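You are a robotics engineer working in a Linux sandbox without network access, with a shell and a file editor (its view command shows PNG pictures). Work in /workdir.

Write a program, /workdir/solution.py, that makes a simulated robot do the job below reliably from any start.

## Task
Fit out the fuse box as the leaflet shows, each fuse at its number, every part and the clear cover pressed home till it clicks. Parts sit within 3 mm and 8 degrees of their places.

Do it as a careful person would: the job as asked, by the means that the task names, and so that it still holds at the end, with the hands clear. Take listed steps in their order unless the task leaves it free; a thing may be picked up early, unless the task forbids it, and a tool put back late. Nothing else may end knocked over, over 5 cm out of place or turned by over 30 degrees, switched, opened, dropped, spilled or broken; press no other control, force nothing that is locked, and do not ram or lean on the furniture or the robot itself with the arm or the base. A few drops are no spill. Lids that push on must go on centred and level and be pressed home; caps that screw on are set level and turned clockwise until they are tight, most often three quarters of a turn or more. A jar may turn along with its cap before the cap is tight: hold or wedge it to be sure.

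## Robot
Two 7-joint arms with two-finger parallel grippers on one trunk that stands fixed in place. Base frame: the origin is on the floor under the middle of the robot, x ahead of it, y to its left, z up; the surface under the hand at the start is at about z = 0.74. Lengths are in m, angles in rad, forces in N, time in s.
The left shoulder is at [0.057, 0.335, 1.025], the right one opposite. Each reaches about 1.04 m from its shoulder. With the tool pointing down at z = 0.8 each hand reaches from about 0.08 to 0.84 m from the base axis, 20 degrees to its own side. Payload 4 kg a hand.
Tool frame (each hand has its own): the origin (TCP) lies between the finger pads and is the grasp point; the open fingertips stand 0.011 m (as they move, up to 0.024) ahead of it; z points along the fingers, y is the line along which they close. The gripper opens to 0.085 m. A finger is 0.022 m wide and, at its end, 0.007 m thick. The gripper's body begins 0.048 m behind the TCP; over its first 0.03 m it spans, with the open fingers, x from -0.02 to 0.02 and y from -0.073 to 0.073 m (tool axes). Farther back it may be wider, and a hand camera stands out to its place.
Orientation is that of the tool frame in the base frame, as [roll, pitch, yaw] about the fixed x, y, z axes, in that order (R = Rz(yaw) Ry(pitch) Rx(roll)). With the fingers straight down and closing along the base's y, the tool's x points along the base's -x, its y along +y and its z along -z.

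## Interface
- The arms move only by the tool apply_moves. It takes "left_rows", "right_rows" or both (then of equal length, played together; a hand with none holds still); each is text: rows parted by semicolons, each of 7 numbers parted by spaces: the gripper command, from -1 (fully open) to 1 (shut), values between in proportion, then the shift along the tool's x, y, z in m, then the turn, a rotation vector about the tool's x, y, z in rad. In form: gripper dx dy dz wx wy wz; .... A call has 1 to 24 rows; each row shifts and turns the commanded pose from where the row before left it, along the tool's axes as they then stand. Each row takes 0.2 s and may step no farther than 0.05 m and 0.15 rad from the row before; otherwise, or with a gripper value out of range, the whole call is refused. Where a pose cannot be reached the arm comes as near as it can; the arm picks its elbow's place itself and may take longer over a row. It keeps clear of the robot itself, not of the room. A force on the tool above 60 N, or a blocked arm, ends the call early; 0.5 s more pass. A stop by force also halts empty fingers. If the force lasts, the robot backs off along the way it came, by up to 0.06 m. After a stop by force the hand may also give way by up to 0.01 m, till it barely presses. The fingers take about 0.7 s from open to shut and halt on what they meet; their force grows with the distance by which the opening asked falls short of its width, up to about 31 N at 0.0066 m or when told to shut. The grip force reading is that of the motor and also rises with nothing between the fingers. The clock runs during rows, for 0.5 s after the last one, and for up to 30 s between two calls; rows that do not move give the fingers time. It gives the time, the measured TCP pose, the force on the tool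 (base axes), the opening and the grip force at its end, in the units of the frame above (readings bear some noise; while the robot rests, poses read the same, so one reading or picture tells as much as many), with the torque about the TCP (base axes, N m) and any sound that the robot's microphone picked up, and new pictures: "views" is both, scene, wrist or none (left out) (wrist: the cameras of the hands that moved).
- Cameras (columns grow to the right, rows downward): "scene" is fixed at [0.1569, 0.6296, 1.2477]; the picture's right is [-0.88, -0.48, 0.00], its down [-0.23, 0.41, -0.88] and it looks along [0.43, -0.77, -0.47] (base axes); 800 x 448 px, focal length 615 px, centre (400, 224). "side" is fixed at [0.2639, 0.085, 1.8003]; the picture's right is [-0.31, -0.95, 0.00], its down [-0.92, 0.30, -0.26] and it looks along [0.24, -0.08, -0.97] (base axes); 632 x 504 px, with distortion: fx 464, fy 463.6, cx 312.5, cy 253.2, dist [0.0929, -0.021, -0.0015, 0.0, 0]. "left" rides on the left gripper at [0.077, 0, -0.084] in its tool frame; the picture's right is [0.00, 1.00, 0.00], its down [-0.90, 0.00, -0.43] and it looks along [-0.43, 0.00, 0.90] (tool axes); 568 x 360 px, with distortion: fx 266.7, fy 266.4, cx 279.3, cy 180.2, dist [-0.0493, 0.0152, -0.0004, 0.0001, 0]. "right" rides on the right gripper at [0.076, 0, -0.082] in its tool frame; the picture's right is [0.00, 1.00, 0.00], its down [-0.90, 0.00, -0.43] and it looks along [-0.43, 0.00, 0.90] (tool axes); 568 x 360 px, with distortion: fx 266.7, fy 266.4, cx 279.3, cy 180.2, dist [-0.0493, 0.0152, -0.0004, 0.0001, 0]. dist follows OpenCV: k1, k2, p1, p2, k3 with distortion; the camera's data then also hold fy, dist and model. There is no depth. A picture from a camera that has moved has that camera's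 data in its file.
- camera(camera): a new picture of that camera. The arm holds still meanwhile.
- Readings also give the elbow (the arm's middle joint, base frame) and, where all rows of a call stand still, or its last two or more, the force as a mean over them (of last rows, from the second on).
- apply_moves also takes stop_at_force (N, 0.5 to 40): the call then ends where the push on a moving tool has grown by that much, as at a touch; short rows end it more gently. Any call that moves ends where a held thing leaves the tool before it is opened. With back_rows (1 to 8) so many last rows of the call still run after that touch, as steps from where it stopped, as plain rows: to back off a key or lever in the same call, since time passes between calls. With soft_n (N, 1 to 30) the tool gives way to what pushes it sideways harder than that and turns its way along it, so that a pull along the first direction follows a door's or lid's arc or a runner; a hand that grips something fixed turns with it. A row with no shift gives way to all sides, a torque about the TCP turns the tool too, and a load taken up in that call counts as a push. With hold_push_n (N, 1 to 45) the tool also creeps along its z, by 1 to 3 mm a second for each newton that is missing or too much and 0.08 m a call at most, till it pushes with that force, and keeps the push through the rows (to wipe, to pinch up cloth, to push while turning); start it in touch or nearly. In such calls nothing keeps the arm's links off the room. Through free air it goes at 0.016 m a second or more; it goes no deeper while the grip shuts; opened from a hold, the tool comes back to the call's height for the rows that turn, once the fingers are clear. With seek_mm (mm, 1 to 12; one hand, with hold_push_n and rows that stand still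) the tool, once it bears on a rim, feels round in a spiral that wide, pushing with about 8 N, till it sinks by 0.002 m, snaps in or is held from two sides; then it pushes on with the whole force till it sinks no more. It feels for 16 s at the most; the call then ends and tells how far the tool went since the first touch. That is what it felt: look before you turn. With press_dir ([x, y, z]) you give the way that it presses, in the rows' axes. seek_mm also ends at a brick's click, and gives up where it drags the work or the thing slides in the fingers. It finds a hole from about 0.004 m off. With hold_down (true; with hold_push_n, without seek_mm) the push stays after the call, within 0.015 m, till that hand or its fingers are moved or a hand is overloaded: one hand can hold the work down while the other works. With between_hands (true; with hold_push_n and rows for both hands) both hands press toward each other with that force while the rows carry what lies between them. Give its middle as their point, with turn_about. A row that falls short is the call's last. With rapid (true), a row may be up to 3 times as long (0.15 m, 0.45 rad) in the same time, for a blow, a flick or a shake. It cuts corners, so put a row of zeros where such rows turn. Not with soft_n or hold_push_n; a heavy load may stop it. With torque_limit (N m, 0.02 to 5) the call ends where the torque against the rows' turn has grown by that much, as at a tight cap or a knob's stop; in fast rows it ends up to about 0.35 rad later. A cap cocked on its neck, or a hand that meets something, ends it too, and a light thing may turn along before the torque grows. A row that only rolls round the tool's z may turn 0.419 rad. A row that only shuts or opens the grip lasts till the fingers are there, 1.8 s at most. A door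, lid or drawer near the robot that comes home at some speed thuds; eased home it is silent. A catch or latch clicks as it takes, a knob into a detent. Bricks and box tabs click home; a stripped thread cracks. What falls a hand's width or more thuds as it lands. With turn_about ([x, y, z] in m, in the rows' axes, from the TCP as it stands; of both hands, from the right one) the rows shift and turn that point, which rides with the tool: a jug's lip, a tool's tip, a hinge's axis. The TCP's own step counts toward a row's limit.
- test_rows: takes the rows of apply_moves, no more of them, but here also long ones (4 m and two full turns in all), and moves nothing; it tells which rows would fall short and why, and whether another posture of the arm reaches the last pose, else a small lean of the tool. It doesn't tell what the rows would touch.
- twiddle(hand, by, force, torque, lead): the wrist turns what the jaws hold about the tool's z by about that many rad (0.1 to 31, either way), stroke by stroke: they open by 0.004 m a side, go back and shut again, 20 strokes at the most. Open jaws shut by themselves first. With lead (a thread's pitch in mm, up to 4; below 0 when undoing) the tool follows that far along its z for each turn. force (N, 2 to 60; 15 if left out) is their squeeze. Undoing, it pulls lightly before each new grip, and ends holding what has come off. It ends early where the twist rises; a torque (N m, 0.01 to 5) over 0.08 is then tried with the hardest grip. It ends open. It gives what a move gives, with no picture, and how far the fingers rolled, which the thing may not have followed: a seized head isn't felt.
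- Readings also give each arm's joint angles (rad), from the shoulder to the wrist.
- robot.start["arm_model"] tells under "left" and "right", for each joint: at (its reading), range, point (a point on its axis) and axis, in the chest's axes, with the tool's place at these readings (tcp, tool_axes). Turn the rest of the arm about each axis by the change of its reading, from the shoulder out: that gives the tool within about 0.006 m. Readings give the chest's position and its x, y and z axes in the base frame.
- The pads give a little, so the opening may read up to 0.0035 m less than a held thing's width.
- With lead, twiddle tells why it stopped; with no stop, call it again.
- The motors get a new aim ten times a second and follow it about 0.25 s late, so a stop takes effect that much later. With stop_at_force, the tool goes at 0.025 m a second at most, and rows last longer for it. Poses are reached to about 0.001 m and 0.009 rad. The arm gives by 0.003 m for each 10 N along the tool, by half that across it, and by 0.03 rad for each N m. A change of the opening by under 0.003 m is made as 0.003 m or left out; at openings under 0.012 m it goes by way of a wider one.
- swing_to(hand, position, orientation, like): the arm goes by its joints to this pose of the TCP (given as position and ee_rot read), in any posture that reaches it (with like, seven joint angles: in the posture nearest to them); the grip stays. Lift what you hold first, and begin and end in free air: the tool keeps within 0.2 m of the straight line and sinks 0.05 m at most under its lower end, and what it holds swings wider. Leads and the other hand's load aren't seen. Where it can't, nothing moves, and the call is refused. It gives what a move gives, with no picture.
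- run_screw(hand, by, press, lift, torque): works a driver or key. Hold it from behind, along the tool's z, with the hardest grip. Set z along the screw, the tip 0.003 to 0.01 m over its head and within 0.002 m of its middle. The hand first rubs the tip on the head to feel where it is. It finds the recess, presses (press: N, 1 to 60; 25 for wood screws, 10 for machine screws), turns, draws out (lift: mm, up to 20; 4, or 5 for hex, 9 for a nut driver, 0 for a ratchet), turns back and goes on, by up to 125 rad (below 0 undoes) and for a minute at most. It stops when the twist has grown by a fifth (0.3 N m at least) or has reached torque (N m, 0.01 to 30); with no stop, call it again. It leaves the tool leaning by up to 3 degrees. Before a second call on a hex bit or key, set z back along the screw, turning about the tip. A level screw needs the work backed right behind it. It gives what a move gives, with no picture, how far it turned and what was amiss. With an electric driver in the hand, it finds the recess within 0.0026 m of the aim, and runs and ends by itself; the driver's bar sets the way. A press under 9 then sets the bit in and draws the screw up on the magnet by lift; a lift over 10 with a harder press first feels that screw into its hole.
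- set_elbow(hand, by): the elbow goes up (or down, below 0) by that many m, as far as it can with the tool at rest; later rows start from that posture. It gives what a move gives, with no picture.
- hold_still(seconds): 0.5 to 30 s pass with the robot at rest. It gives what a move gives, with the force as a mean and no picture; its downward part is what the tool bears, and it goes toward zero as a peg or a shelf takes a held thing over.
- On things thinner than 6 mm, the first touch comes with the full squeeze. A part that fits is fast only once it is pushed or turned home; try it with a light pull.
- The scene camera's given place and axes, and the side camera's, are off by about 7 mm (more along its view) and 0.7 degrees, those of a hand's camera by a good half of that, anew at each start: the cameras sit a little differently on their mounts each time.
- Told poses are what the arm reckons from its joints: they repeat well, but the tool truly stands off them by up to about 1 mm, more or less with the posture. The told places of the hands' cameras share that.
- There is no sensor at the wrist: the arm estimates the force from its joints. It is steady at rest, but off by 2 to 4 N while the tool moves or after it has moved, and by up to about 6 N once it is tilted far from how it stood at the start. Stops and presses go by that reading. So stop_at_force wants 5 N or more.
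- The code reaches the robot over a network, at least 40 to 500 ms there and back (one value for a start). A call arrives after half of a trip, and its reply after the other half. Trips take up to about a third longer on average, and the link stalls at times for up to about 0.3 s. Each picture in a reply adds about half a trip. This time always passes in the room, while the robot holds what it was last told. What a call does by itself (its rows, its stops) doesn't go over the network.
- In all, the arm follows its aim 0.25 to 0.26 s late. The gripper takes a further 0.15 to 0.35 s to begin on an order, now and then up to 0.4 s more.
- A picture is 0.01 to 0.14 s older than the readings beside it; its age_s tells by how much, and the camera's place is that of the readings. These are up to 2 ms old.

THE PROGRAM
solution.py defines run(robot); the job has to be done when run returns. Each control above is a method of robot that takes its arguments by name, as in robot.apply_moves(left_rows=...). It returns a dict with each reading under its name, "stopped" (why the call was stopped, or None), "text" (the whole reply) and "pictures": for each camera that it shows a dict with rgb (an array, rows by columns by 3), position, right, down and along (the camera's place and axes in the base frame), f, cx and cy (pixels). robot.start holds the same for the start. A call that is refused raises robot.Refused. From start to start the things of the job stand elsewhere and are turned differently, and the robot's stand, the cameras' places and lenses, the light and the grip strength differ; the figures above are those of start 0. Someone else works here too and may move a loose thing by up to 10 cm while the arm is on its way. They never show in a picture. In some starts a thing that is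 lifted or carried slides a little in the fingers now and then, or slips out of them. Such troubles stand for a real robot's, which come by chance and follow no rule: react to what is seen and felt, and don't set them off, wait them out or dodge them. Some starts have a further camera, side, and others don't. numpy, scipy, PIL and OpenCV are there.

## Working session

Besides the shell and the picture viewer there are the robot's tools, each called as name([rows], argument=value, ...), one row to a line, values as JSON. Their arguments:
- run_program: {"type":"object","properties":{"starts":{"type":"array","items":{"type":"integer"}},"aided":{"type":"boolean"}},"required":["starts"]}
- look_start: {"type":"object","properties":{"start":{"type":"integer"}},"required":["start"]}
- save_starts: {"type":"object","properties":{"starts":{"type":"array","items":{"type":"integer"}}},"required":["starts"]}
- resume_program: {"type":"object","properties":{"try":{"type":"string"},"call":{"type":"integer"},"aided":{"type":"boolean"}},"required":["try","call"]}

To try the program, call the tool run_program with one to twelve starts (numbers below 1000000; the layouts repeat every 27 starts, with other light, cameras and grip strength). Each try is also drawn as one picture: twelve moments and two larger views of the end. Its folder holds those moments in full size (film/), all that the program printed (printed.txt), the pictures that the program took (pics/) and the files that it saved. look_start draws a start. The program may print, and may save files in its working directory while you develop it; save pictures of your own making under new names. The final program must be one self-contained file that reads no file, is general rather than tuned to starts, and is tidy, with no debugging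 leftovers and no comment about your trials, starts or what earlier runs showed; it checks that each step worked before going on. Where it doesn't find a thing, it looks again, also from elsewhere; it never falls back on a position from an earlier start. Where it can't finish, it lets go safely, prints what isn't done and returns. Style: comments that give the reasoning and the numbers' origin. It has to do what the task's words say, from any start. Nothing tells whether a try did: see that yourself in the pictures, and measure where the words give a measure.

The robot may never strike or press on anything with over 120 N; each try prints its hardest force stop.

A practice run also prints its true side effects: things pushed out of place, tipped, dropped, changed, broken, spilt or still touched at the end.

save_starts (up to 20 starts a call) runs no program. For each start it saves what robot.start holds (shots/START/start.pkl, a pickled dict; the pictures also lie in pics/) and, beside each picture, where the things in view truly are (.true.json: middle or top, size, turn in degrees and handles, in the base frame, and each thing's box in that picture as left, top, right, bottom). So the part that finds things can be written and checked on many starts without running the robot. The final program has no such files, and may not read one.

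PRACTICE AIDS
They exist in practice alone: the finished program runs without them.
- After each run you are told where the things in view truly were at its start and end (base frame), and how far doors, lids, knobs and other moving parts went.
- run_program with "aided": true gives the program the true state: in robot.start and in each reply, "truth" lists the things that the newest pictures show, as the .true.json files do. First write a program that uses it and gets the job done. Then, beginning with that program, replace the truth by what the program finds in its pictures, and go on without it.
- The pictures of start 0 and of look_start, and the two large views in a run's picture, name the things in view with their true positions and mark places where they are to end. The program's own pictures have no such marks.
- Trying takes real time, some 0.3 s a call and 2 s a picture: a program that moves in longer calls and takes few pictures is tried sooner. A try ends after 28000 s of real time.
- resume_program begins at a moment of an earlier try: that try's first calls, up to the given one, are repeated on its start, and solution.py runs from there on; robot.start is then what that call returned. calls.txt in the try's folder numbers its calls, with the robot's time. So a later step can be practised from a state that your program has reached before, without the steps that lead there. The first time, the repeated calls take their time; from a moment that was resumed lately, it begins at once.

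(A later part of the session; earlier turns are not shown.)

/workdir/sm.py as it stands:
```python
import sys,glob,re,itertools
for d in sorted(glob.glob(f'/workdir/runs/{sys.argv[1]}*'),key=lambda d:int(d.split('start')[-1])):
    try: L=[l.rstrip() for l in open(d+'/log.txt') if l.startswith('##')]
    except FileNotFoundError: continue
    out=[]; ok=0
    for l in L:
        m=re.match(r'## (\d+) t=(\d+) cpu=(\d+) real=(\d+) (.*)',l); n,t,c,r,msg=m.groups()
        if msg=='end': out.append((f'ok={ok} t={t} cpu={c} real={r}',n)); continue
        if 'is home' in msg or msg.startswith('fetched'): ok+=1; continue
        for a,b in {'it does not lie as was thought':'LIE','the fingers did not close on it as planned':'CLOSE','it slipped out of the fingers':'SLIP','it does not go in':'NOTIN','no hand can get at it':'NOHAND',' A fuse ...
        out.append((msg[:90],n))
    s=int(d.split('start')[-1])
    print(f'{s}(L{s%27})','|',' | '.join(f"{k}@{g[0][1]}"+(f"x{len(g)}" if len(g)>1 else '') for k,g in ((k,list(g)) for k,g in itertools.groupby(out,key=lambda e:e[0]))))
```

run_program(starts=[206,1580,1581,1582,1584,1585,1586,1587,1588,1589,1590,1591], aided=true)

```text
start 206: the program ran to its end; ended at 1957 s after 1264 calls; force stops 0; side effects: none; picture: runs/048_start206/film.png
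truly, at the start (base frame, m): green thirty amp fuse middle [0.628, 0.2, 0.757], turned -90.0 degrees; blue fifteen amp fuse middle [0.569, 0.17, 0.743], turned 136.0 degrees; red ten amp fuse middle [0.705, 0.151, 0.743], turned -12.0 degrees; orange five amp fuse middle [0.415, 0.307, 0.743], turned -112.0 degrees; yellow twenty amp fuse middle [0.449, 0.076, 0.743], turned 29.0 degrees; red ten amp fuse middle [0.461, 0.163, 0.743], turned 97.0 degrees; purple three amp fuse middle [0.628, 0.16, 0.757], turned -90.0 degrees; blue fifteen amp fuse middle [0.697, 0.194, 0.743], turned -156.0 degrees; black relay middle [0.469, -0.06, 0.747], turned -112.0 degrees; white relay middle [0.445, -0.454, 0.747], turned -30.0 degrees; white relay middle [0.686, -0.223, 0.747], turned 97.0 degrees; black relay middle [0.366, -0.515, 0.747], turned -142.0 degrees; round flasher middle [0.727, -0.392, 0.754], turned 138.0 degrees; brown diode middle [0.435, -0.158, 0.745], turned -122.0 degrees; blue igniter middle [0.576, -0.351, 0.752], turned -4.0 degrees; clear fuse cover middle [0.845, 0.157, 0.753], turned 34.0 degrees
truly, at the end (base frame, m): green thirty amp fuse middle [0.546, -0.012, 0.775], turned -90.0 degrees; blue fifteen amp fuse middle [0.547, -0.028, 0.775], turned -90.0 degrees; red ten amp fuse middle [0.547, -0.092, 0.775], turned -90.0 degrees; orange five amp fuse middle [0.548, -0.06, 0.775], turned -90.0 degrees; yellow twenty amp fuse middle [0.547, -0.076, 0.775], turned -90.0 degrees; red ten amp fuse middle [0.547, -0.044, 0.775], turned -90.0 degrees; purple three amp fuse middle [0.546, -0.108, 0.775], turned -90.0 degrees; blue fifteen amp fuse middle [0.546, -0.124, 0.775], turned -90.0 degrees; black relay middle [0.615, -0.12, 0.781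], turned -90.0 degrees; white relay middle [0.615, -0.048, 0.781], turned -90.0 degrees; white relay middle [0.615, -0.084, 0.781], turned -90.0 degrees; black relay middle [0.615, -0.012, 0.781], turned -90.0 degrees; round flasher middle [0.615, -0.162, 0.786], turned -91.0 degrees; brown diode middle [0.546, -0.166, 0.778], turned -90.0 degrees; blue igniter middle [0.583, -0.214, 0.79], turned -91.0 degrees; clear fuse cover middle [0.547, -0.068, 0.778], turned -90.0 degrees

start 1580: the program ran to its end; ended at 2408 s after 1279 calls; force stops 0; side effects: none; picture: runs/048_start1580/film.png
truly, at the start (base frame, m): green thirty amp fuse middle [0.678, 0.3, 0.757], turned -90.0 degrees; blue fifteen amp fuse middle [0.423, 0.127, 0.743], turned 33.0 degrees; red ten amp fuse middle [0.667, 0.181, 0.747], turned -95.0 degrees; orange five amp fuse middle [0.72, 0.33, 0.743], turned -20.0 degrees; yellow twenty amp fuse middle [0.474, 0.14, 0.743], turned -172.0 degrees; red ten amp fuse middle [0.578, 0.3, 0.757], turned -90.0 degrees; purple three amp fuse middle [0.528, 0.257, 0.743], turned 34.0 degrees; blue fifteen amp fuse middle [0.63, 0.301, 0.743], turned -136.0 degrees; black relay middle [0.428, -0.029, 0.747], turned -161.0 degrees; white relay middle [0.744, -0.229, 0.747], turned 130.0 degrees; white relay middle [0.509, -0.514, 0.747], turned -157.0 degrees; black relay middle [0.581, -0.218, 0.752], turned 87.0 degrees; round flasher middle [0.519, 0.018, 0.754], turned -124.0 degrees; brown diode middle [0.757, -0.009, 0.745], turned -86.0 degrees; blue igniter middle [0.496, -0.364, 0.752], turned 176.0 degrees; clear fuse cover middle [0.778, 0.233, 0.753], turned -60.0 degrees
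truly, at the end (base frame, m): green thirty amp fuse middle [0.597, 0.088, 0.775], turned -90.0 degrees; blue fifteen amp fuse middle [0.598, 0.072, 0.775], turned -90.0 degrees; red ten amp fuse middle [0.597, 0.056, 0.775], turned -90.0 degrees; orange five amp fuse middle [0.597, 0.04, 0.775], turned -90.0 degrees; yellow twenty amp fuse middle [0.597, 0.024, 0.775], turned -90.0 degrees; red ten amp fuse middle [0.597, 0.008, 0.775], turned 90.0 degrees; purple three amp fuse middle [0.598, -0.008, 0.775], turned -90.0 degrees; blue fifteen amp fuse middle [0.597, -0.024, 0.775], turned -90.0 degrees; black relay middle [0.665, -0.02, 0.781], turned -90.0 degrees; white relay middle [0.665, 0.016, 0.782], turned -90.0 degrees; white relay middle [0.665, 0.052, 0.781], turned -90.0 degrees; black relay middle [0.665, 0.088, 0.781], turned -90.0 degrees; round flasher middle [0.665, -0.062, 0.786], turned -92.0 degrees; brown diode middle [0.597, -0.066, 0.778], turned -90.0 degrees; blue igniter middle [0.633, -0.114, 0.79], turned -90.0 degrees; clear fuse cover middle [0.666, -0.087, 0.796], turned 170.0 degrees
^^^^^^^^^^^^^^^^^^^^^^^^^^^^^^^^^^^^^^
  File "/workdir/core.py", line 337, in order
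    self.read(getattr(self.robot, control)(**arguments))
              ~~~~~~~~~~~~~~~~~~~~~~~~~~~~^^^^^^^^^^^^^
  File "/workdir/dev.py", line 29, in call
    if S['clock']>S.get('cap',2600): raise RuntimeError('time cap')
                                     ^^^^^^^^^^^^^^^^^^^^^^^^^^^^^^
RuntimeError: time cap

start 1581: the program ran to its end; ended at 2328 s after 1252 calls; force stops 0; side effects: none; picture: runs/048_start1581/film.png
truly, at the start (base frame, m): green thirty amp fuse middle [0.667, 0.322, 0.749], turned -176.0 degrees; blue fifteen amp fuse middle [0.487, 0.182, 0.743], turned 143.0 degrees; red ten amp fuse middle [0.628, 0.119, 0.743], turned -47.0 degrees; orange five amp fuse middle [0.64, 0.376, 0.743], turned -108.0 degrees; yellow twenty amp fuse middle [0.546, 0.14, 0.743], turned -153.0 degrees; red ten amp fuse middle [0.36, 0.195, 0.743], turned 147.0 degrees; purple three amp fuse middle [0.639, 0.211, 0.743], turned 58.0 degrees; blue fifteen amp fuse middle [0.754, 0.293, 0.743], turned -30.0 degrees; black relay middle [0.45, -0.217, 0.747], turned -44.0 degrees; white relay middle [0.746, -0.182, 0.747], turned -97.0 degrees; white relay middle [0.4, -0.359, 0.747], turned 121.0 degrees; black relay middle [0.492, -0.062, 0.747], turned 5.0 degrees; round flasher middle [0.506, 0.041, 0.754], turned -127.0 degrees; brown diode middle [0.593, -0.257, 0.749], turned 70.0 degrees; blue igniter middle [0.477, -0.391, 0.752], turned -84.0 degrees; clear fuse cover middle [0.737, 0.162, 0.753], turned 64.0 degrees
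truly, at the end (base frame, m): green thirty amp fuse middle [0.597, 0.038, 0.775], turned -90.0 degrees; blue fifteen amp fuse middle [0.598, 0.022, 0.775], turned -90.0 degrees; red ten amp fuse middle [0.597, 0.006, 0.775], turned -90.0 degrees; orange five amp fuse middle [0.597, -0.01, 0.775], turned -90.0 degrees; yellow twenty amp fuse middle [0.597, -0.026, 0.775], turned -90.0 degrees; red ten amp fuse middle [0.596, -0.042, 0.775], turned -90.0 degrees; purple three amp fuse middle [0.598, -0.058, 0.775], turned -90.0 degrees; blue fifteen amp fuse middle [0.597, -0.074, 0.775], turned -90.0 degrees; black relay middle [0.665, 0.038, 0.781], turned -90.0 degrees; white relay middle [0.665, -0.034, 0.781], turned -90.0 degrees; white relay middle [0.665, 0.002, 0.782], turned -90.0 degrees; black relay middle [0.665, -0.07, 0.781], turned -90.0 degrees; round flasher middle [0.665, -0.112, 0.786], turned -90.0 degrees; brown diode middle [0.596, -0.116, 0.778], turned 90.0 degrees; blue igniter middle [0.633, -0.164, 0.79], turned -90.0 degrees; clear fuse cover middle [0.539, -0.01, 0.779], turned -174.0 degrees
^^^^^^^^^^^^^^^^^^^^^^^^^^^^^^^^^^^^^^
  File "/workdir/core.py", line 337, in order
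    self.read(getattr(self.robot, control)(**arguments))
              ~~~~~~~~~~~~~~~~~~~~~~~~~~~~^^^^^^^^^^^^^
  File "/workdir/dev.py", line 29, in call
    if S['clock']>S.get('cap',2600): raise RuntimeError('time cap')
                                     ^^^^^^^^^^^^^^^^^^^^^^^^^^^^^^
RuntimeError: time cap

start 1582: the program ran to its end; ended at 2330 s after 1585 calls; force stops 0; side effects: none; picture: runs/048_start1582/film.png
truly, at the start (base frame, m): green thirty amp fuse middle [0.631, 0.217, 0.743], turned -156.0 degrees; blue fifteen amp fuse middle [0.489, 0.066, 0.743], turned -58.0 degrees; red ten amp fuse middle [0.519, -0.023, 0.743], turned 8.0 degrees; orange five amp fuse middle [0.404, 0.239, 0.743], turned 137.0 degrees; yellow twenty amp fuse middle [0.578, 0.12, 0.757], turned -90.0 degrees; red ten amp fuse middle [0.39, 0.195, 0.743], turned 22.0 degrees; purple three amp fuse middle [0.648, 0.18, 0.743], turned 61.0 degrees; blue fifteen amp fuse middle [0.741, 0.321, 0.743], turned 119.0 degrees; black relay middle [0.437, -0.298, 0.747], turned 14.0 degrees; white relay middle [0.521, -0.135, 0.747], turned -56.0 degrees; white relay middle [0.515, -0.526, 0.747], turned 13.0 degrees; black relay middle [0.72, -0.334, 0.747], turned 24.0 degrees; round flasher middle [0.731, -0.505, 0.754], turned 97.0 degrees; brown diode middle [0.596, -0.604, 0.745], turned -91.0 degrees; blue igniter middle [0.469, -0.238, 0.752], turned 76.0 degrees; clear fuse cover middle [0.731, 0.163, 0.753], turned -94.0 degrees
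truly, at the end (base frame, m): green thirty amp fuse middle [0.598, -0.012, 0.775], turned -90.0 degrees; blue fifteen amp fuse middle [0.597, -0.028, 0.775], turned -90.0 degrees; red ten amp fuse middle [0.597, -0.044, 0.775], turned -90.0 degrees; orange five amp fuse middle [0.598, -0.06, 0.775], turned -90.0 degrees; yellow twenty amp fuse middle [0.598, -0.076, 0.775], turned 90.0 degrees; red ten amp fuse middle [0.597, -0.092, 0.775], turned -90.0 degrees; purple three amp fuse middle [0.596, -0.108, 0.775], turned -90.0 degrees; blue fifteen amp fuse middle [0.597, -0.124, 0.775], turned -90.0 degrees; black relay middle [0.665, -0.012, 0.781], turned -90.0 degrees; white relay middle [0.665, -0.084, 0.781], turned -90.0 degrees; white relay middle [0.665, -0.048, 0.782], turned -90.0 degrees; black relay middle [0.665, -0.12, 0.781], turned -90.0 degrees; round flasher middle [0.665, -0.162, 0.786], turned -92.0 degrees; brown diode middle [0.597, -0.166, 0.778], turned 90.0 degrees; blue igniter middle [0.633, -0.214, 0.79], turned -90.0 degrees; clear fuse cover middle [0.612, 0.025, 0.78], turned -78.0 degrees
^^^^^^^^^^^^^^^^^^^^^^^^^^^^^^^^^^^^^^
  File "/workdir/core.py", line 337, in order
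    self.read(getattr(self.robot, control)(**arguments))
              ~~~~~~~~~~~~~~~~~~~~~~~~~~~~^^^^^^^^^^^^^
  File "/workdir/dev.py", line 29, in call
    if S['clock']>S.get('cap',2600): raise RuntimeError('time cap')
                                     ^^^^^^^^^^^^^^^^^^^^^^^^^^^^^^
RuntimeError: time cap

start 1584: the program ran to its end; ended at 2201 s after 1434 calls; force stops 0; side effects: none; picture: runs/048_start1584/film.png
truly, at the start (base frame, m): green thirty amp fuse middle [0.636, 0.177, 0.743], turned 178.0 degrees; blue fifteen amp fuse middle [0.439, 0.105, 0.743], turned -70.0 degrees; red ten amp fuse middle [0.705, 0.123, 0.743], turned 73.0 degrees; orange five amp fuse middle [0.457, 0.153, 0.743], turned -9.0 degrees; yellow twenty amp fuse middle [0.445, -0.008, 0.743], turned 68.0 degrees; red ten amp fuse middle [0.578, 0.25, 0.757], turned -90.0 degrees; purple three amp fuse middle [0.525, 0.172, 0.743], turned -152.0 degrees; blue fifteen amp fuse middle [0.678, 0.29, 0.757], turned -90.0 degrees; black relay middle [0.595, -0.565, 0.747], turned 175.0 degrees; white relay middle [0.761, -0.129, 0.747], turned 143.0 degrees; white relay middle [0.794, -0.316, 0.747], turned -173.0 degrees; black relay middle [0.583, -0.247, 0.747], turned -147.0 degrees; round flasher middle [0.518, 0.011, 0.754], turned 33.0 degrees; brown diode middle [0.724, -0.309, 0.745], turned -87.0 degrees; blue igniter middle [0.464, -0.15, 0.752], turned 18.0 degrees; clear fuse cover middle [0.771, 0.067, 0.753], turned -107.0 degrees
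truly, at the end (base frame, m): green thirty amp fuse middle [0.597, 0.038, 0.775], turned -90.0 degrees; blue fifteen amp fuse middle [0.598, 0.022, 0.775], turned -90.0 degrees; red ten amp fuse middle [0.597, 0.006, 0.775], turned -90.0 degrees; orange five amp fuse middle [0.598, -0.01, 0.775], turned -90.0 degrees; yellow twenty amp fuse middle [0.597, -0.026, 0.775], turned -90.0 degrees; red ten amp fuse middle [0.598, -0.042, 0.775], turned 90.0 degrees; purple three amp fuse middle [0.598, -0.058, 0.775], turned 90.0 degrees; blue fifteen amp fuse middle [0.597, -0.074, 0.775], turned -90.0 degrees; black relay middle [0.665, 0.038, 0.781], turned -90.0 degrees; white relay middle [0.665, -0.034, 0.781], turned -90.0 degrees; white relay middle [0.665, 0.002, 0.781], turned -90.0 degrees; round flasher middle [0.665, -0.112, 0.786], turned -91.0 degrees; brown diode middle [0.597, -0.116, 0.778], turned 90.0 degrees; blue igniter middle [0.633, -0.164, 0.79], turned -90.0 degrees; clear fuse cover middle [0.597, -0.018, 0.778], turned 90.0 degrees

start 1585: the program ran to its end; ended at 3300 s after 1958 calls; force stops 0; side effects: none; picture: runs/048_start1585/film.png
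truly, at the start (base frame, m): green thirty amp fuse middle [0.689, 0.324, 0.743], turned 105.0 degrees; blue fifteen amp fuse middle [0.528, 0.26, 0.757], turned -90.0 degrees; red ten amp fuse middle [0.702, 0.161, 0.743], turned 66.0 degrees; orange five amp fuse middle [0.356, 0.303, 0.743], turned -172.0 degrees; yellow twenty amp fuse middle [0.372, 0.087, 0.743], turned -118.0 degrees; red ten amp fuse middle [0.41, 0.235, 0.743], turned 140.0 degrees; purple three amp fuse middle [0.687, 0.245, 0.743], turned 62.0 degrees; blue fifteen amp fuse middle [0.679, 0.378, 0.743], turned 161.0 degrees; black relay middle [0.593, -0.294, 0.747], turned 91.0 degrees; white relay middle [0.448, -0.277, 0.747], turned 177.0 degrees; white relay middle [0.735, -0.213, 0.747], turned 77.0 degrees; black relay middle [0.433, -0.414, 0.747], turned -64.0 degrees; round flasher middle [0.349, -0.316, 0.754], turned 61.0 degrees; brown diode middle [0.377, -0.08, 0.745], turned -172.0 degrees; blue igniter middle [0.775, -0.303, 0.752], turned -174.0 degrees; clear fuse cover middle [0.787, 0.279, 0.753], turned -161.0 degrees
truly, at the end (base frame, m): green thirty amp fuse middle [0.547, 0.088, 0.775], turned -90.0 degrees; blue fifteen amp fuse middle [0.547, 0.072, 0.775], turned -90.0 degrees; red ten amp fuse middle [0.546, 0.056, 0.775], turned 90.0 degrees; orange five amp fuse middle [0.547, 0.04, 0.775], turned -90.0 degrees; yellow twenty amp fuse middle [0.548, 0.024, 0.775], turned -90.0 degrees; red ten amp fuse middle [0.547, 0.008, 0.775], turned -90.0 degrees; purple three amp fuse middle [0.546, -0.008, 0.775], turned -90.0 degrees; blue fifteen amp fuse middle [0.679, 0.378, 0.743], turned 161.0 degrees; black relay middle [0.615, -0.02, 0.781], turned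 -90.0 degrees; white relay middle [0.615, 0.052, 0.781], turned -90.0 degrees; white relay middle [0.615, 0.016, 0.781], turned -90.0 degrees; black relay middle [0.615, 0.088, 0.781], turned -90.0 degrees; round flasher middle [0.474, 0.115, 0.754], turned 76.0 degrees; brown diode middle [0.546, -0.066, 0.778], turned -90.0 degrees; blue igniter middle [0.583, -0.114, 0.79], turned -90.0 degrees; clear fuse cover middle [0.787, 0.279, 0.753], turned -161.0 degrees
^^^^^^^^^^^^^^^^^^^^^^^^^^^^^^^^^^^^^^
  File "/workdir/core.py", line 337, in order
    self.read(getattr(self.robot, control)(**arguments))
              ~~~~~~~~~~~~~~~~~~~~~~~~~~~~^^^^^^^^^^^^^
  File "/workdir/dev.py", line 29, in call
    if S['clock']>S.get('cap',2600): raise RuntimeError('time cap')
                                     ^^^^^^^^^^^^^^^^^^^^^^^^^^^^^^
RuntimeError: time cap

start 1586: the program ran to its end; ended at 2198 s after 1236 calls; force stops 0; side effects: none; picture: runs/048_start1586/film.png
truly, at the start (base frame, m): green thirty amp fuse middle [0.678, 0.3, 0.757], turned -90.0 degrees; blue fifteen amp fuse middle [0.467, 0.28, 0.743], turned 64.0 degrees; red ten amp fuse middle [0.749, 0.166, 0.743], turned 23.0 degrees; orange five amp fuse middle [0.524, 0.298, 0.743], turned -75.0 degrees; yellow twenty amp fuse middle [0.441, 0.175, 0.743], turned -55.0 degrees; red ten amp fuse middle [0.415, 0.305, 0.743], turned 10.0 degrees; purple three amp fuse middle [0.631, 0.344, 0.743], turned 171.0 degrees; blue fifteen amp fuse middle [0.592, 0.451, 0.743], turned 113.0 degrees; black relay middle [0.753, -0.109, 0.747], turned 109.0 degrees; white relay middle [0.742, -0.385, 0.747], turned 114.0 degrees; white relay middle [0.602, -0.21, 0.747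], turned -48.0 degrees; black relay middle [0.455, -0.454, 0.747], turned 162.0 degrees; round flasher middle [0.705, -0.221, 0.757], turned -32.0 degrees; brown diode middle [0.432, -0.099, 0.745], turned -113.0 degrees; blue igniter middle [0.474, -0.248, 0.752], turned -83.0 degrees; clear fuse cover middle [0.767, 0.291, 0.753], turned 94.0 degrees
truly, at the end (base frame, m): green thirty amp fuse middle [0.597, 0.088, 0.775], turned -90.0 degrees; blue fifteen amp fuse middle [0.598, 0.072, 0.775], turned -90.0 degrees; red ten amp fuse middle [0.597, 0.056, 0.775], turned -90.0 degrees; orange five amp fuse middle [0.597, 0.04, 0.775], turned -90.0 degrees; yellow twenty amp fuse middle [0.596, 0.024, 0.775], turned -90.0 degrees; red ten amp fuse middle [0.597, 0.008, 0.775], turned -90.0 degrees; purple three amp fuse middle [0.597, -0.008, 0.775], turned -90.0 degrees; blue fifteen amp fuse middle [0.597, -0.024, 0.775], turned -90.0 degrees; black relay middle [0.665, -0.02, 0.781], turned -90.0 degrees; white relay middle [0.665, 0.052, 0.781], turned -90.0 degrees; white relay middle [0.665, 0.016, 0.781], turned -90.0 degrees; black relay middle [0.665, 0.088, 0.781], turned -90.0 degrees; round flasher middle [0.665, -0.062, 0.786], turned -89.0 degrees; brown diode middle [0.597, -0.066, 0.778], turned -90.0 degrees; blue igniter middle [0.633, -0.114, 0.79], turned -90.0 degrees; clear fuse cover middle [0.596, -0.008, 0.798], turned -43.0 degrees
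^^^^^^^^^^^^^^^^^^^^^^^^^^^^^^^^^^^^^^
  File "/workdir/core.py", line 337, in order
    self.read(getattr(self.robot, control)(**arguments))
              ~~~~~~~~~~~~~~~~~~~~~~~~~~~~^^^^^^^^^^^^^
  File "/workdir/dev.py", line 29, in call
    if S['clock']>S.get('cap',2600): raise RuntimeError('time cap')
                                     ^^^^^^^^^^^^^^^^^^^^^^^^^^^^^^
RuntimeError: time cap

start 1587: the program ran to its end; ended at 2240 s after 1477 calls; force stops 0; side effects: none; picture: runs/048_start1587/film.png
truly, at the start (base frame, m): green thirty amp fuse middle [0.628, 0.25, 0.757], turned -90.0 degrees; blue fifteen amp fuse middle [0.391, 0.224, 0.743], turned -26.0 degrees; red ten amp fuse middle [0.702, 0.124, 0.743], turned 167.0 degrees; orange five amp fuse middle [0.583, 0.387, 0.743], turned 153.0 degrees; yellow twenty amp fuse middle [0.593, 0.142, 0.743], turned -28.0 degrees; red ten amp fuse middle [0.418, 0.285, 0.743], turned -119.0 degrees; purple three amp fuse middle [0.628, 0.21, 0.757], turned -90.0 degrees; blue fifteen amp fuse middle [0.675, 0.275, 0.743], turned 161.0 degrees; black relay middle [0.582, -0.262, 0.747], turned 79.0 degrees; white relay middle [0.424, -0.151, 0.747], turned -48.0 degrees; white relay middle [0.513, -0.258, 0.747], turned -11.0 degrees; black relay middle [0.698, -0.305, 0.747], turned 96.0 degrees; round flasher middle [0.721, -0.097, 0.754], turned -95.0 degrees; brown diode middle [0.374, -0.413, 0.745], turned -149.0 degrees; blue igniter middle [0.609, -0.503, 0.755], turned -90.0 degrees; clear fuse cover middle [0.825, 0.23, 0.753], turned 162.0 degrees
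truly, at the end (base frame, m): green thirty amp fuse middle [0.547, 0.038, 0.775], turned 90.0 degrees; blue fifteen amp fuse middle [0.547, 0.022, 0.775], turned -90.0 degrees; red ten amp fuse middle [0.547, 0.006, 0.775], turned -90.0 degrees; orange five amp fuse middle [0.547, -0.01, 0.775], turned -90.0 degrees; yellow twenty amp fuse middle [0.547, -0.026, 0.775], turned -90.0 degrees; red ten amp fuse middle [0.547, -0.042, 0.775], turned -90.0 degrees; purple three amp fuse middle [0.547, -0.058, 0.775], turned -90.0 degrees; blue fifteen amp fuse middle [0.547, -0.074, 0.775], turned -90.0 degrees; black relay middle [0.615, 0.038, 0.781], turned -90.0 degrees; white relay middle [0.615, -0.034, 0.781], turned -90.0 degrees; white relay middle [0.615, 0.002, 0.781], turned -90.0 degrees; black relay middle [0.615, -0.07, 0.781], turned -90.0 degrees; round flasher middle [0.615, -0.112, 0.786], turned -86.0 degrees; brown diode middle [0.547, -0.116, 0.778], turned -90.0 degrees; blue igniter middle [0.583, -0.164, 0.79], turned -90.0 degrees; clear fuse cover middle [0.582, -0.052, 0.804], turned 148.0 degrees
^^^^^^^^^^^^^^^^^^^^^^^^^^^^^^^^^^^^^^
  File "/workdir/core.py", line 337, in order
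    self.read(getattr(self.robot, control)(**arguments))
              ~~~~~~~~~~~~~~~~~~~~~~~~~~~~^^^^^^^^^^^^^
  File "/workdir/dev.py", line 29, in call
    if S['clock']>S.get('cap',2600): raise RuntimeError('time cap')
                                     ^^^^^^^^^^^^^^^^^^^^^^^^^^^^^^
RuntimeError: time cap

start 1588: the program ran to its end; ended at 3302 s after 2087 calls; force stops 0; side effects: none; picture: runs/048_start1588/film.png
truly, at the start (base frame, m): green thirty amp fuse middle [0.573, 0.276, 0.743], turned -84.0 degrees; blue fifteen amp fuse middle [0.465, 0.212, 0.743], turned 33.0 degrees; red ten amp fuse middle [0.592, 0.133, 0.743], turned 47.0 degrees; orange five amp fuse middle [0.41, 0.281, 0.743], turned 166.0 degrees; yellow twenty amp fuse middle [0.507, 0.14, 0.746], turned 175.0 degrees; red ten amp fuse middle [0.528, 0.25, 0.757], turned -90.0 degrees; purple three amp fuse middle [0.721, 0.235, 0.743], turned -39.0 degrees; blue fifteen amp fuse middle [0.543, 0.344, 0.743], turned -31.0 degrees; black relay middle [0.84, -0.248, 0.747], turned 75.0 degrees; white relay middle [0.699, -0.293, 0.747], turned -10.0 degrees; white relay middle [0.745, -0.339, 0.747], turned -87.0 degrees; black relay middle [0.455, -0.215, 0.747], turned 175.0 degrees; round flasher middle [0.534, -0.542, 0.754], turned 89.0 degrees; brown diode middle [0.519, -0.565, 0.745], turned -82.0 degrees; blue igniter middle [0.418, -0.468, 0.752], turned -133.0 degrees; clear fuse cover middle [0.716, 0.131, 0.753], turned -92.0 degrees
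truly, at the end (base frame, m): green thirty amp fuse middle [0.703, 0.834, 0.743], turned 105.0 degrees; blue fifteen amp fuse middle [0.547, 0.022, 0.775], turned -90.0 degrees; red ten amp fuse middle [0.547, 0.006, 0.775], turned -90.0 degrees; orange five amp fuse middle [0.547, -0.01, 0.775], turned -90.0 degrees; yellow twenty amp fuse middle [0.547, -0.026, 0.775], turned -90.0 degrees; red ten amp fuse middle [0.547, -0.042, 0.775], turned 90.0 degrees; purple three amp fuse middle [0.547, -0.058, 0.775], turned -90.0 degrees; blue fifteen amp fuse middle [0.547, -0.074, 0.775], turned -90.0 degrees; black relay middle [0.615, -0.07, 0.781], turned -90.0 degrees; white relay middle [0.615, 0.002, 0.782], turned -90.0 degrees; white relay middle [0.615, -0.034, 0.781], turned -90.0 degrees; black relay middle [0.615, 0.038, 0.781], turned -90.0 degrees; round flasher middle [0.615, -0.112, 0.786], turned 92.0 degrees; brown diode middle [0.547, -0.116, 0.778], turned -90.0 degrees; blue igniter middle [0.583, -0.164, 0.79], turned -90.0 degrees; clear fuse cover middle [0.716, 0.131, 0.753], turned -92.0 degrees
^^^^^^^^^^^^^^^^^^^^^^^^^^^^^^^^^^^^^^
  File "/workdir/core.py", line 337, in order
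    self.read(getattr(self.robot, control)(**arguments))
              ~~~~~~~~~~~~~~~~~~~~~~~~~~~~^^^^^^^^^^^^^
  File "/workdir/dev.py", line 29, in call
    if S['clock']>S.get('cap',2600): raise RuntimeError('time cap')
                                     ^^^^^^^^^^^^^^^^^^^^^^^^^^^^^^
RuntimeError: time cap

start 1589: the program ran to its end; ended at 2355 s after 1308 calls; force stops 0; side effects: none; picture: runs/048_start1589/film.png
truly, at the start (base frame, m): green thirty amp fuse middle [0.705, 0.207, 0.743], turned 85.0 degrees; blue fifteen amp fuse middle [0.404, 0.095, 0.743], turned -130.0 degrees; red ten amp fuse middle [0.719, 0.056, 0.743], turned -54.0 degrees; orange five amp fuse middle [0.616, 0.406, 0.743], turned -144.0 degrees; yellow twenty amp fuse middle [0.543, 0.187, 0.759], turned -26.0 degrees; red ten amp fuse middle [0.485, 0.242, 0.743], turned 14.0 degrees; purple three amp fuse middle [0.744, 0.175, 0.743], turned 97.0 degrees; blue fifteen amp fuse middle [0.606, 0.356, 0.743], turned -108.0 degrees; black relay middle [0.446, -0.123, 0.747], turned -66.0 degrees; white relay middle [0.763, -0.393, 0.747], turned 94.0 degrees; white relay middle [0.732, -0.192, 0.747], turned 83.0 degrees; black relay middle [0.372, -0.24, 0.747], turned -87.0 degrees; round flasher middle [0.58, -0.507, 0.754], turned -157.0 degrees; brown diode middle [0.668, -0.218, 0.752], turned 64.0 degrees; blue igniter middle [0.712, -0.299, 0.752], turned 75.0 degrees; clear fuse cover middle [0.693, 0.12, 0.753], turned -172.0 degrees
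truly, at the end (base frame, m): green thirty amp fuse middle [0.548, 0.038, 0.775], turned -90.0 degrees; blue fifteen amp fuse middle [0.547, 0.022, 0.775], turned -90.0 degrees; red ten amp fuse middle [0.548, 0.006, 0.775], turned -90.0 degrees; orange five amp fuse middle [0.547, -0.01, 0.775], turned -90.0 degrees; yellow twenty amp fuse middle [0.547, -0.026, 0.775], turned 90.0 degrees; red ten amp fuse middle [0.547, -0.042, 0.775], turned -90.0 degrees; purple three amp fuse middle [0.547, -0.058, 0.775], turned -90.0 degrees; blue fifteen amp fuse middle [0.547, -0.074, 0.775], turned -90.0 degrees; black relay middle [0.615, -0.07, 0.781], turned -90.0 degrees; white relay middle [0.615, 0.002, 0.781], turned -90.0 degrees; white relay middle [0.615, -0.034, 0.781], turned -90.0 degrees; black relay middle [0.615, 0.038, 0.781], turned -90.0 degrees; round flasher middle [0.615, -0.112, 0.786], turned -88.0 degrees; brown diode middle [0.547, -0.116, 0.778], turned -90.0 degrees; blue igniter middle [0.583, -0.164, 0.79], turned -90.0 degrees; clear fuse cover middle [0.602, -0.071, 0.814], turned 132.0 degrees
^^^^^^^^^^^^^^^^^^^^^^^^^^^^^^^^^^^^^^
  File "/workdir/core.py", line 337, in order
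    self.read(getattr(self.robot, control)(**arguments))
              ~~~~~~~~~~~~~~~~~~~~~~~~~~~~^^^^^^^^^^^^^
  File "/workdir/dev.py", line 29, in call
    if S['clock']>S.get('cap',2600): raise RuntimeError('time cap')
                                     ^^^^^^^^^^^^^^^^^^^^^^^^^^^^^^
RuntimeError: time cap

start 1590: the program ran to its end; ended at 2010 s after 1381 calls; force stops 0; side effects: none; picture: runs/048_start1590/film.png
truly, at the start (base frame, m): green thirty amp fuse middle [0.678, 0.3, 0.757], turned -90.0 degrees; blue fifteen amp fuse middle [0.444, 0.209, 0.743], turned -124.0 degrees; red ten amp fuse middle [0.651, 0.17, 0.743], turned -153.0 degrees; orange five amp fuse middle [0.474, 0.394, 0.743], turned -23.0 degrees; yellow twenty amp fuse middle [0.438, 0.108, 0.743], turned 163.0 degrees; red ten amp fuse middle [0.617, 0.206, 0.743], turned 52.0 degrees; purple three amp fuse middle [0.529, 0.145, 0.743], turned -21.0 degrees; blue fifteen amp fuse middle [0.678, 0.34, 0.757], turned -90.0 degrees; black relay middle [0.779, -0.057, 0.747], turned -66.0 degrees; white relay middle [0.507, -0.132, 0.747], turned -4.0 degrees; white relay middle [0.791, -0.321, 0.747], turned -150.0 degrees; black relay middle [0.453, -0.34, 0.747], turned 151.0 degrees; round flasher middle [0.629, -0.258, 0.754], turned -17.0 degrees; brown diode middle [0.769, -0.129, 0.745], turned 132.0 degrees; blue igniter middle [0.488, -0.195, 0.752], turned 127.0 degrees; clear fuse cover middle [0.788, 0.119, 0.753], turned -89.0 degrees
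truly, at the end (base frame, m): green thirty amp fuse middle [0.597, 0.088, 0.775], turned -90.0 degrees; blue fifteen amp fuse middle [0.597, 0.072, 0.775], turned -90.0 degrees; red ten amp fuse middle [0.596, 0.056, 0.775], turned -90.0 degrees; orange five amp fuse middle [0.597, 0.04, 0.775], turned -90.0 degrees; yellow twenty amp fuse middle [0.598, 0.024, 0.775], turned -90.0 degrees; red ten amp fuse middle [0.597, 0.008, 0.775], turned -90.0 degrees; purple three amp fuse middle [0.598, -0.008, 0.775], turned -90.0 degrees; blue fifteen amp fuse middle [0.597, -0.024, 0.775], turned 90.0 degrees; black relay middle [0.665, -0.02, 0.781], turned -90.0 degrees; white relay middle [0.665, 0.052, 0.781], turned -90.0 degrees; white relay middle [0.665, 0.016, 0.781], turned -90.0 degrees; black relay middle [0.665, 0.088, 0.781], turned -90.0 degrees; round flasher middle [0.665, -0.062, 0.786], turned -87.0 degrees; brown diode middle [0.597, -0.066, 0.778], turned -90.0 degrees; blue igniter middle [0.633, -0.114, 0.79], turned -90.0 degrees; clear fuse cover middle [0.597, 0.032, 0.778], turned 90.0 degrees

start 1591: the program ran to its end; ended at 2228 s after 1231 calls; force stops 0; side effects: none; picture: runs/048_start1591/film.png
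truly, at the start (base frame, m): green thirty amp fuse middle [0.628, 0.25, 0.757], turned -90.0 degrees; blue fifteen amp fuse middle [0.477, 0.193, 0.743], turned 169.0 degrees; red ten amp fuse middle [0.686, 0.209, 0.743], turned 83.0 degrees; orange five amp fuse middle [0.443, 0.246, 0.743], turned 160.0 degrees; yellow twenty amp fuse middle [0.733, 0.09, 0.743], turned 161.0 degrees; red ten amp fuse middle [0.463, 0.127, 0.743], turned 112.0 degrees; purple three amp fuse middle [0.628, 0.21, 0.757], turned -90.0 degrees; blue fifteen amp fuse middle [0.723, 0.367, 0.743], turned -30.0 degrees; black relay middle [0.573, -0.462, 0.747], turned 148.0 degrees; white relay middle [0.423, -0.141, 0.747], turned -50.0 degrees; white relay middle [0.687, -0.309, 0.747], turned 85.0 degrees; black relay middle [0.44, -0.192, 0.747], turned -14.0 degrees; round flasher middle [0.709, -0.463, 0.754], turned -57.0 degrees; brown diode middle [0.479, -0.247, 0.745], turned 158.0 degrees; blue igniter middle [0.6, -0.262, 0.755], turned 115.0 degrees; clear fuse cover middle [0.849, 0.183, 0.753], turned 114.0 degrees
truly, at the end (base frame, m): green thirty amp fuse middle [0.547, 0.038, 0.775], turned 90.0 degrees; blue fifteen amp fuse middle [0.547, 0.022, 0.775], turned -90.0 degrees; red ten amp fuse middle [0.547, -0.042, 0.775], turned -90.0 degrees; orange five amp fuse middle [0.547, -0.01, 0.775], turned -90.0 degrees; yellow twenty amp fuse middle [0.546, -0.026, 0.775], turned -90.0 degrees; red ten amp fuse middle [0.547, 0.006, 0.775], turned -90.0 degrees; purple three amp fuse middle [0.547, -0.058, 0.775], turned 90.0 degrees; blue fifteen amp fuse middle [0.547, -0.074, 0.775], turned -90.0 degrees; black relay middle [0.615, 0.038, 0.781], turned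 -90.0 degrees; white relay middle [0.615, -0.034, 0.781], turned -90.0 degrees; white relay middle [0.615, 0.002, 0.781], turned -90.0 degrees; black relay middle [0.615, -0.07, 0.781], turned -90.0 degrees; round flasher middle [0.615, -0.112, 0.786], turned -86.0 degrees; brown diode middle [0.547, -0.116, 0.778], turned -90.0 degrees; blue igniter middle [0.583, -0.164, 0.79], turned -90.0 degrees; clear fuse cover middle [0.547, -0.018, 0.778], turned -90.0 degrees
```

```bash
cd /workdir; python sm.py 048 | sed -E 's/array//g' | cut -c1-1500
```

```text
206(L17) | white relay: LIE@162 | white relay: SLIP@204 | DROP near [-8.4  0.3 44. ]@1005 | TRUTH [(([-69.4,   1.1, -17.7]), -95.0, 180)]@1009 | cover: dropped on purpose@1009 | saw None@1011 | saw cover [476.5 -65.5 753.2] free head -5 cant 180 q 0.81 cr 0@1025 | saw cover [416.5  93.1 753.2] up head 164 cant 0 q 0.91 cr 0@1071 | DROP across [25.  49.9 66.4]@1084 | TRUTH [(([35.4, 63.4,  6.3]), -93.0, 0)]@1088 | cover: dropped on purpose@1100 | saw cover [581.5  -2.8 776.2] up head -3 cant 0 q 0.56 cr 1@1117 | saw cover [417.  112.3 753.2] up head 165 cant 0 q 0.90 cr 0@1151 | DROP near [-7.2 -0.6 44. ]@1164 | TRUTH [(([-72.4,  -0.9, -17.7]), -95.0, 180)]@1168 | cover: dropped on purpose@1168 | cover: it did not click home@1175 | saw cover [472.8 -67.7 753.2] free head -6 cant 180 q 0.82 cr 0@1191 | saw cover [417.5 112.6 753.2] up head 165 cant 0 q 0.90 cr 0@1236 | ALL@1261 | ok=16 t=1957 cpu=176 real=2813@1264
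1580(L14) | red 10: CLOSE@616 | DROP near [-14.1  -0.5  44.1]@952 | TRUTH [(([-76.1,   3.3, -17.6]), -98.0, 180)]@956 | cover: dropped on purpose@956 | saw cover [522.7  34.3 753.1] free head 172 cant 180 q 0.81 cr 0@975 | saw cover [428.1  89.7 753.1] up head 165 cant 0 q 0.90 cr 0@1019 | DROP across [  74.2 -103.6   66.2]@1032 | TRUTH [(([  70.5, -118. ,   26.3]), 170.0, 77)]@1036 | cover: dropped on purpose@1046 | saw None@1065x6 | saw cover [667.9 -90.7 792.7] free head 87 cant 6 q 0.59 cr 1@1248 | cover: NOHAND@1248 | saw None@1262x2 | Traceback (most recent call last):@1279 | ok=15 t=2407 cpu=190 real=3142@1279
1581(L15) | white relay: LIE@189 | green 30: SLIP@508 | green 30: the left row 2 (left hand): the held thing left the tool; the commanded pose is @509 | DROP across [  17.9 -100.8   67.3]@919 | TRUTH [(([-91.3, -64. , -17.2]), -76.0, 0)]@923 | cover: dropped on purpose@923 | saw cover [506.7 -83.  752.7] up head 14 cant 0 q 0.94 cr 0@937 | DROP near [-15.4   0.5  45.6]@950 | TRUTH [(([-134.6,    1.9,  -17.1]), -91.0, 0)]@954 | cover: dropped on purpose@954 | saw cover [463.9 -16.8 752.7] up head -2 cant 0 q 0.93 cr 0@971 | DROP across [ -1.3 -27.7  66.6]@986 | TRUTH [(([-58.6,   8.1,   8.8]), -174.0, 157)]@991 | cover: dropped on purpose@1003 | saw None@1018x7 | Traceback (most recent call last):@1252 | ok=15 t=2328 cpu=175 real=2988@1252
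1582(L16) | flasher: SLIP@354 | igniter: NOTIN@476x2 | diode: SLIP@602 | red 10: SLIP@793 | purple 3: SLIP@1022 | DROP near [-20.6   1.4  44.1]@1158 | TRUTH [(([-63.8,   1.9, -17.4]), -90.0, 180)]@1162 | cover: dropped on purpose@1162 | saw cover [533.5 -65.8 754.9] free head 89 cant 90 q 0.73 cr 0@1176 | cover: CLOSE@1185 | saw cover [532.6 -66.3 754.9] free head 89 cant 90 q 0.70 cr 0@1199 | cover: CLOSE@1207 | saw cover [533.6 -65.7 754.9] free head 89 cant 90 q 0.75 cr 0@1221 | cover: CLOSE@1230 | saw cover [534.6 -66.2 754.9] free head 90 cant 90 q 0.72 cr 0@1244 | cover: CLOSE@1252 | saw cover [533.7 -65.6 754.9] free head 89 cant 90 q 0.74 cr 0@1266 | cover: CLOSE@1275 | saw cover [534.1 -65.6 754.9] free head 89 cant 90 q 0.74 cr 0@1290 | cover: CLOSE@1299 | saw cover [535.  -66.5 754.9] free head 89 cant 90 q 0.71 cr 0@1313 | saw cover [407.2 113.  754.9] free head 74 cant 90 q 0.88 cr 0@1358 | cover: SLIP@1382 | saw cover [458.8   7.7 752.9] up head 29 cant 0 q 0.91 cr 0@1398 | DROP across [42.5 37.6 65.8]@1412 | TRUTH [(([15. , 93.1,  9.6]), -78.0, 35)]@1416 | cover: dropped on purpose@1426 | saw None@1463x3 | Traceback (most recent call last):@1585 | ok=15 t=2330 cpu=196 real=3236@1585
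1584(L18) | white relay: LIE@194 | diode: SLIP@461 | orange 5: SLIP@759x2 | purple 3: SLIP@976 | purple 3: it did not click home@981 | cover: SLIP@1078 | saw cover [741.4  59.4 753.5] up head 167 cant 0 q 0.91 cr 1@1093 | saw cover [428.2 100.9 755.4] free head 75 cant 90 q 0.87 cr 0@1125 | saw cover [408.8 104.9 753.4] up head 165 cant 0 q 0.92 cr 0@1169 | DROP near [-8.8  2.  43.9]@1183 | TRUTH [(([-75.4,   4.9, -17.8]), -102.0, 180)]@1187 | cover: dropped on purpose@1187 | saw cover [524.6 -13.9 753.4] free head 167 cant 180 q 0.77 cr 0@1204 | saw cover [410.6 122.3 753.4] up head 164 cant 0 q 0.91 cr 0@1248 | DROP across [ 12.8 -70.1  66.4]@1261 | TRUTH [(([-107. , -102.2,  -17.9]), 101.0, 180)]@1265 | cover: dropped on purpose@1265 | saw cover [ 492.5 -121.3  753.4] free head 11 cant 180 q 0.82 cr 0@1281 | saw cover [426.7 169.2 753.4] up head 165 cant 0 q 0.89 cr 0@1324 | DROP near [-15.2   0.3  44.8]@1340 | TRUTH [(([-70.3,  -1.1, -17.9]), 90.0, 180)]@1344 | cover: dropped on purpose@1344 | saw cover [529.5 -19.3 753.4] free head 0 cant 180 q 0.79 cr 0@1361 | saw cover [428.1 102.9 753.4] up head 165 cant 0 q 0.90 cr 0@1408 | ALL@1432 | ok=16 t=2200 cpu=188 real=3058@1434
1585(L19) | black relay: SLIP@131 | white relay: SLIP@207x2 | white relay: it did not click home@319 | flasher: SLIP@461 | flasher: the right row 2 (right hand): the held thing left the tool; the commanded pose is@462 | flasher: it is not to be found@938x2 | igniter: MET@1459 | red 10: SLIP@1702 | yellow 20: SLIP@1827 | Traceback (most recent call last):@1958 | ok=13 t=3300 cpu=311 real=4193@1958
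1586(L20) | DROP near [-13.8  -0.8  44.4]@888 | TRUTH [(([-60.9,  -1.1, -18.1]), 87.0, 180)]@892 | cover: dropped on purpose@892 | saw cover [534.3  32.6 755.6] free head 87 cant 90 q 0.76 cr 0@911 | cover: CLOSE@919 | saw cover [535.2  32.3 753.6] up head -3 cant 0 q 0.76 cr 1@933 | saw cover [401.4  95.1 753.6] free head 165 cant 180 q 0.83 cr 0@963 | saw cover [407.3 112.9 753.6] up head 166 cant 0 q 0.93 cr 0@1005 | DROP across [ -0.2 -40.3  65.6]@1019 | TRUTH [(([  0.1, -41.1,  26.9]), -43.0, 0)]@1023 | cover: dropped on purpose@1037 | Traceback (most recent call last):@1236 | ok=15 t=2198 cpu=162 real=2863@1236
1587(L21) | igniter: SLIP@417 | green 30: SLIP@576 | orange 5: SLIP@765 | DROP across [ 56.5 -20.8  66.1]@1058 | TRUTH [(([ 35.2, -34. ,  33.3]), 148.0, 13)]@1062 | cover: dropped on purpose@1076 | cover: it is not to be found@1339 | Traceback (most recent call last):@1477 | ok=15 t=2240 cpu=188 real=3006@1477
1588(L22) | black relay: LIE@239 | green 30: SLIP@555 | green 30: the right row 2 (right hand): the held thing left the tool; the commanded pose i@556 | green 30: it did not click home@563 | green 30: CLOSE@589 | green 30: it is not to be found@1045 | red 10: SLIP@1283 | blue 15: it has shifted in the fingers@1418 | green 30: it is not to be found@1838 | Traceback (most recent call last):@2087 | ok=14 t=3302 cpu=226 real=4167@2087
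1589(L23) | yellow 20: SLIP@701 | saw cover [693.  120.7 752.8] up head 98 cant 0 q 0.89 cr 1@914 | DROP across [ 54.  -69.5  67.2]@947 | TRUTH [(([ 54.9, -53.5,  43.7]), 132.0, 69)]@951 | cover: dropped on purpose@965 | cover: it is not to be found@1234 | Traceback (most recent call last):@1308 | ok=15 t=2355 cpu=171 real=3049@1308
1590(L24) | purple 3: SLIP@790 | blue 15: SLIP@856x3 | blue 15: LIE@931 | DROP near [-12.4   0.2  43.1]@1022 | TRUTH [(([-62. ,  -4.7, -17.6]), -95.0, 180)]@1026 | cover: dropped on purpose@1026 | saw cover [535.1  29.1 753.1] up head -5 cant 0 q 0.75 cr 1@1044 | saw cover [425.1 116.4 753.1] free head 165 cant 180 q 0.84 cr 0@1071 | saw cover [429.1 135.4 753.2] up head 164 cant 0 q 0.91 cr 0@1116 | DROP across [ 1.7 -4.6 65.7]@1129 | TRUTH [(([ 3. , -7.5, 27.4]), 108.0, 0)]@1133 | cover: dropped on purpose@1143 | cover: it did not click home@1162 | saw None@1179 | saw cover [627.6  28.5 779.7] free head 176 cant 18 q 0.58 cr 1@1280 | saw cover [433.3  90.7 755.1] free head -102 cant 90 q 0.90 cr 0@1312 | saw cover [426.7 112.6 753.1] up head 164 cant 0 q 0.92 cr 0@1355 | ALL@1379 | ok=16 t=2010 cpu=158 real=2841@1381
1591(L25) | DROP across [ 6.9 22.5 64.9]@914 | TRUTH [(([-80.5,  11.6,  -4.1]), -141.0, 167)]@918 | cover: dropped on purpose@932 | saw cover [465.   -6.  765.8] free head 130 cant 13 q 0.75 cr 1@945 | saw cover [416.  102.9 753.6] free head 165 cant 180 q 0.84 cr 0@972 | saw cover [416.7  83.4 753.6] up head 165 cant 0 q 0.92 cr 0@1015 | DROP near [-20.8   0.6  42.4]@1029 | TRUTH [(([-75.5,  -0.4, -18.1]), -90.0, 180)]@1033 | cover: dropped on purpose@1033 | saw cover [470.8 -17.6 753.6] free head -0 cant 180 q 0.83 cr 0@1049 | saw cover [416.2 102.1 753.6] up head 165 cant 0 q 0.92 cr 0@1094 | DROP across [-1.8 38.6 65.9]@1110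 | TRUTH [(([-21.3, 134.5, -14.1]), -178.0, 99)]@1115 | cover: dropped on purpose@1115 | saw cover [524.6 117.9 756.4] free head 92 cant 3 q 0.86 cr 1@1134 | saw cover [420.6 121.5 755.6] free head -104 cant 90 q 0.90 cr 0@1163 | saw cover [416.9 142.7 753.7] up head 165 cant 0 q 0.93 cr 0@1204 | ALL@1229 | ok=16 t=2228 cpu=148 real=2912@1231
```

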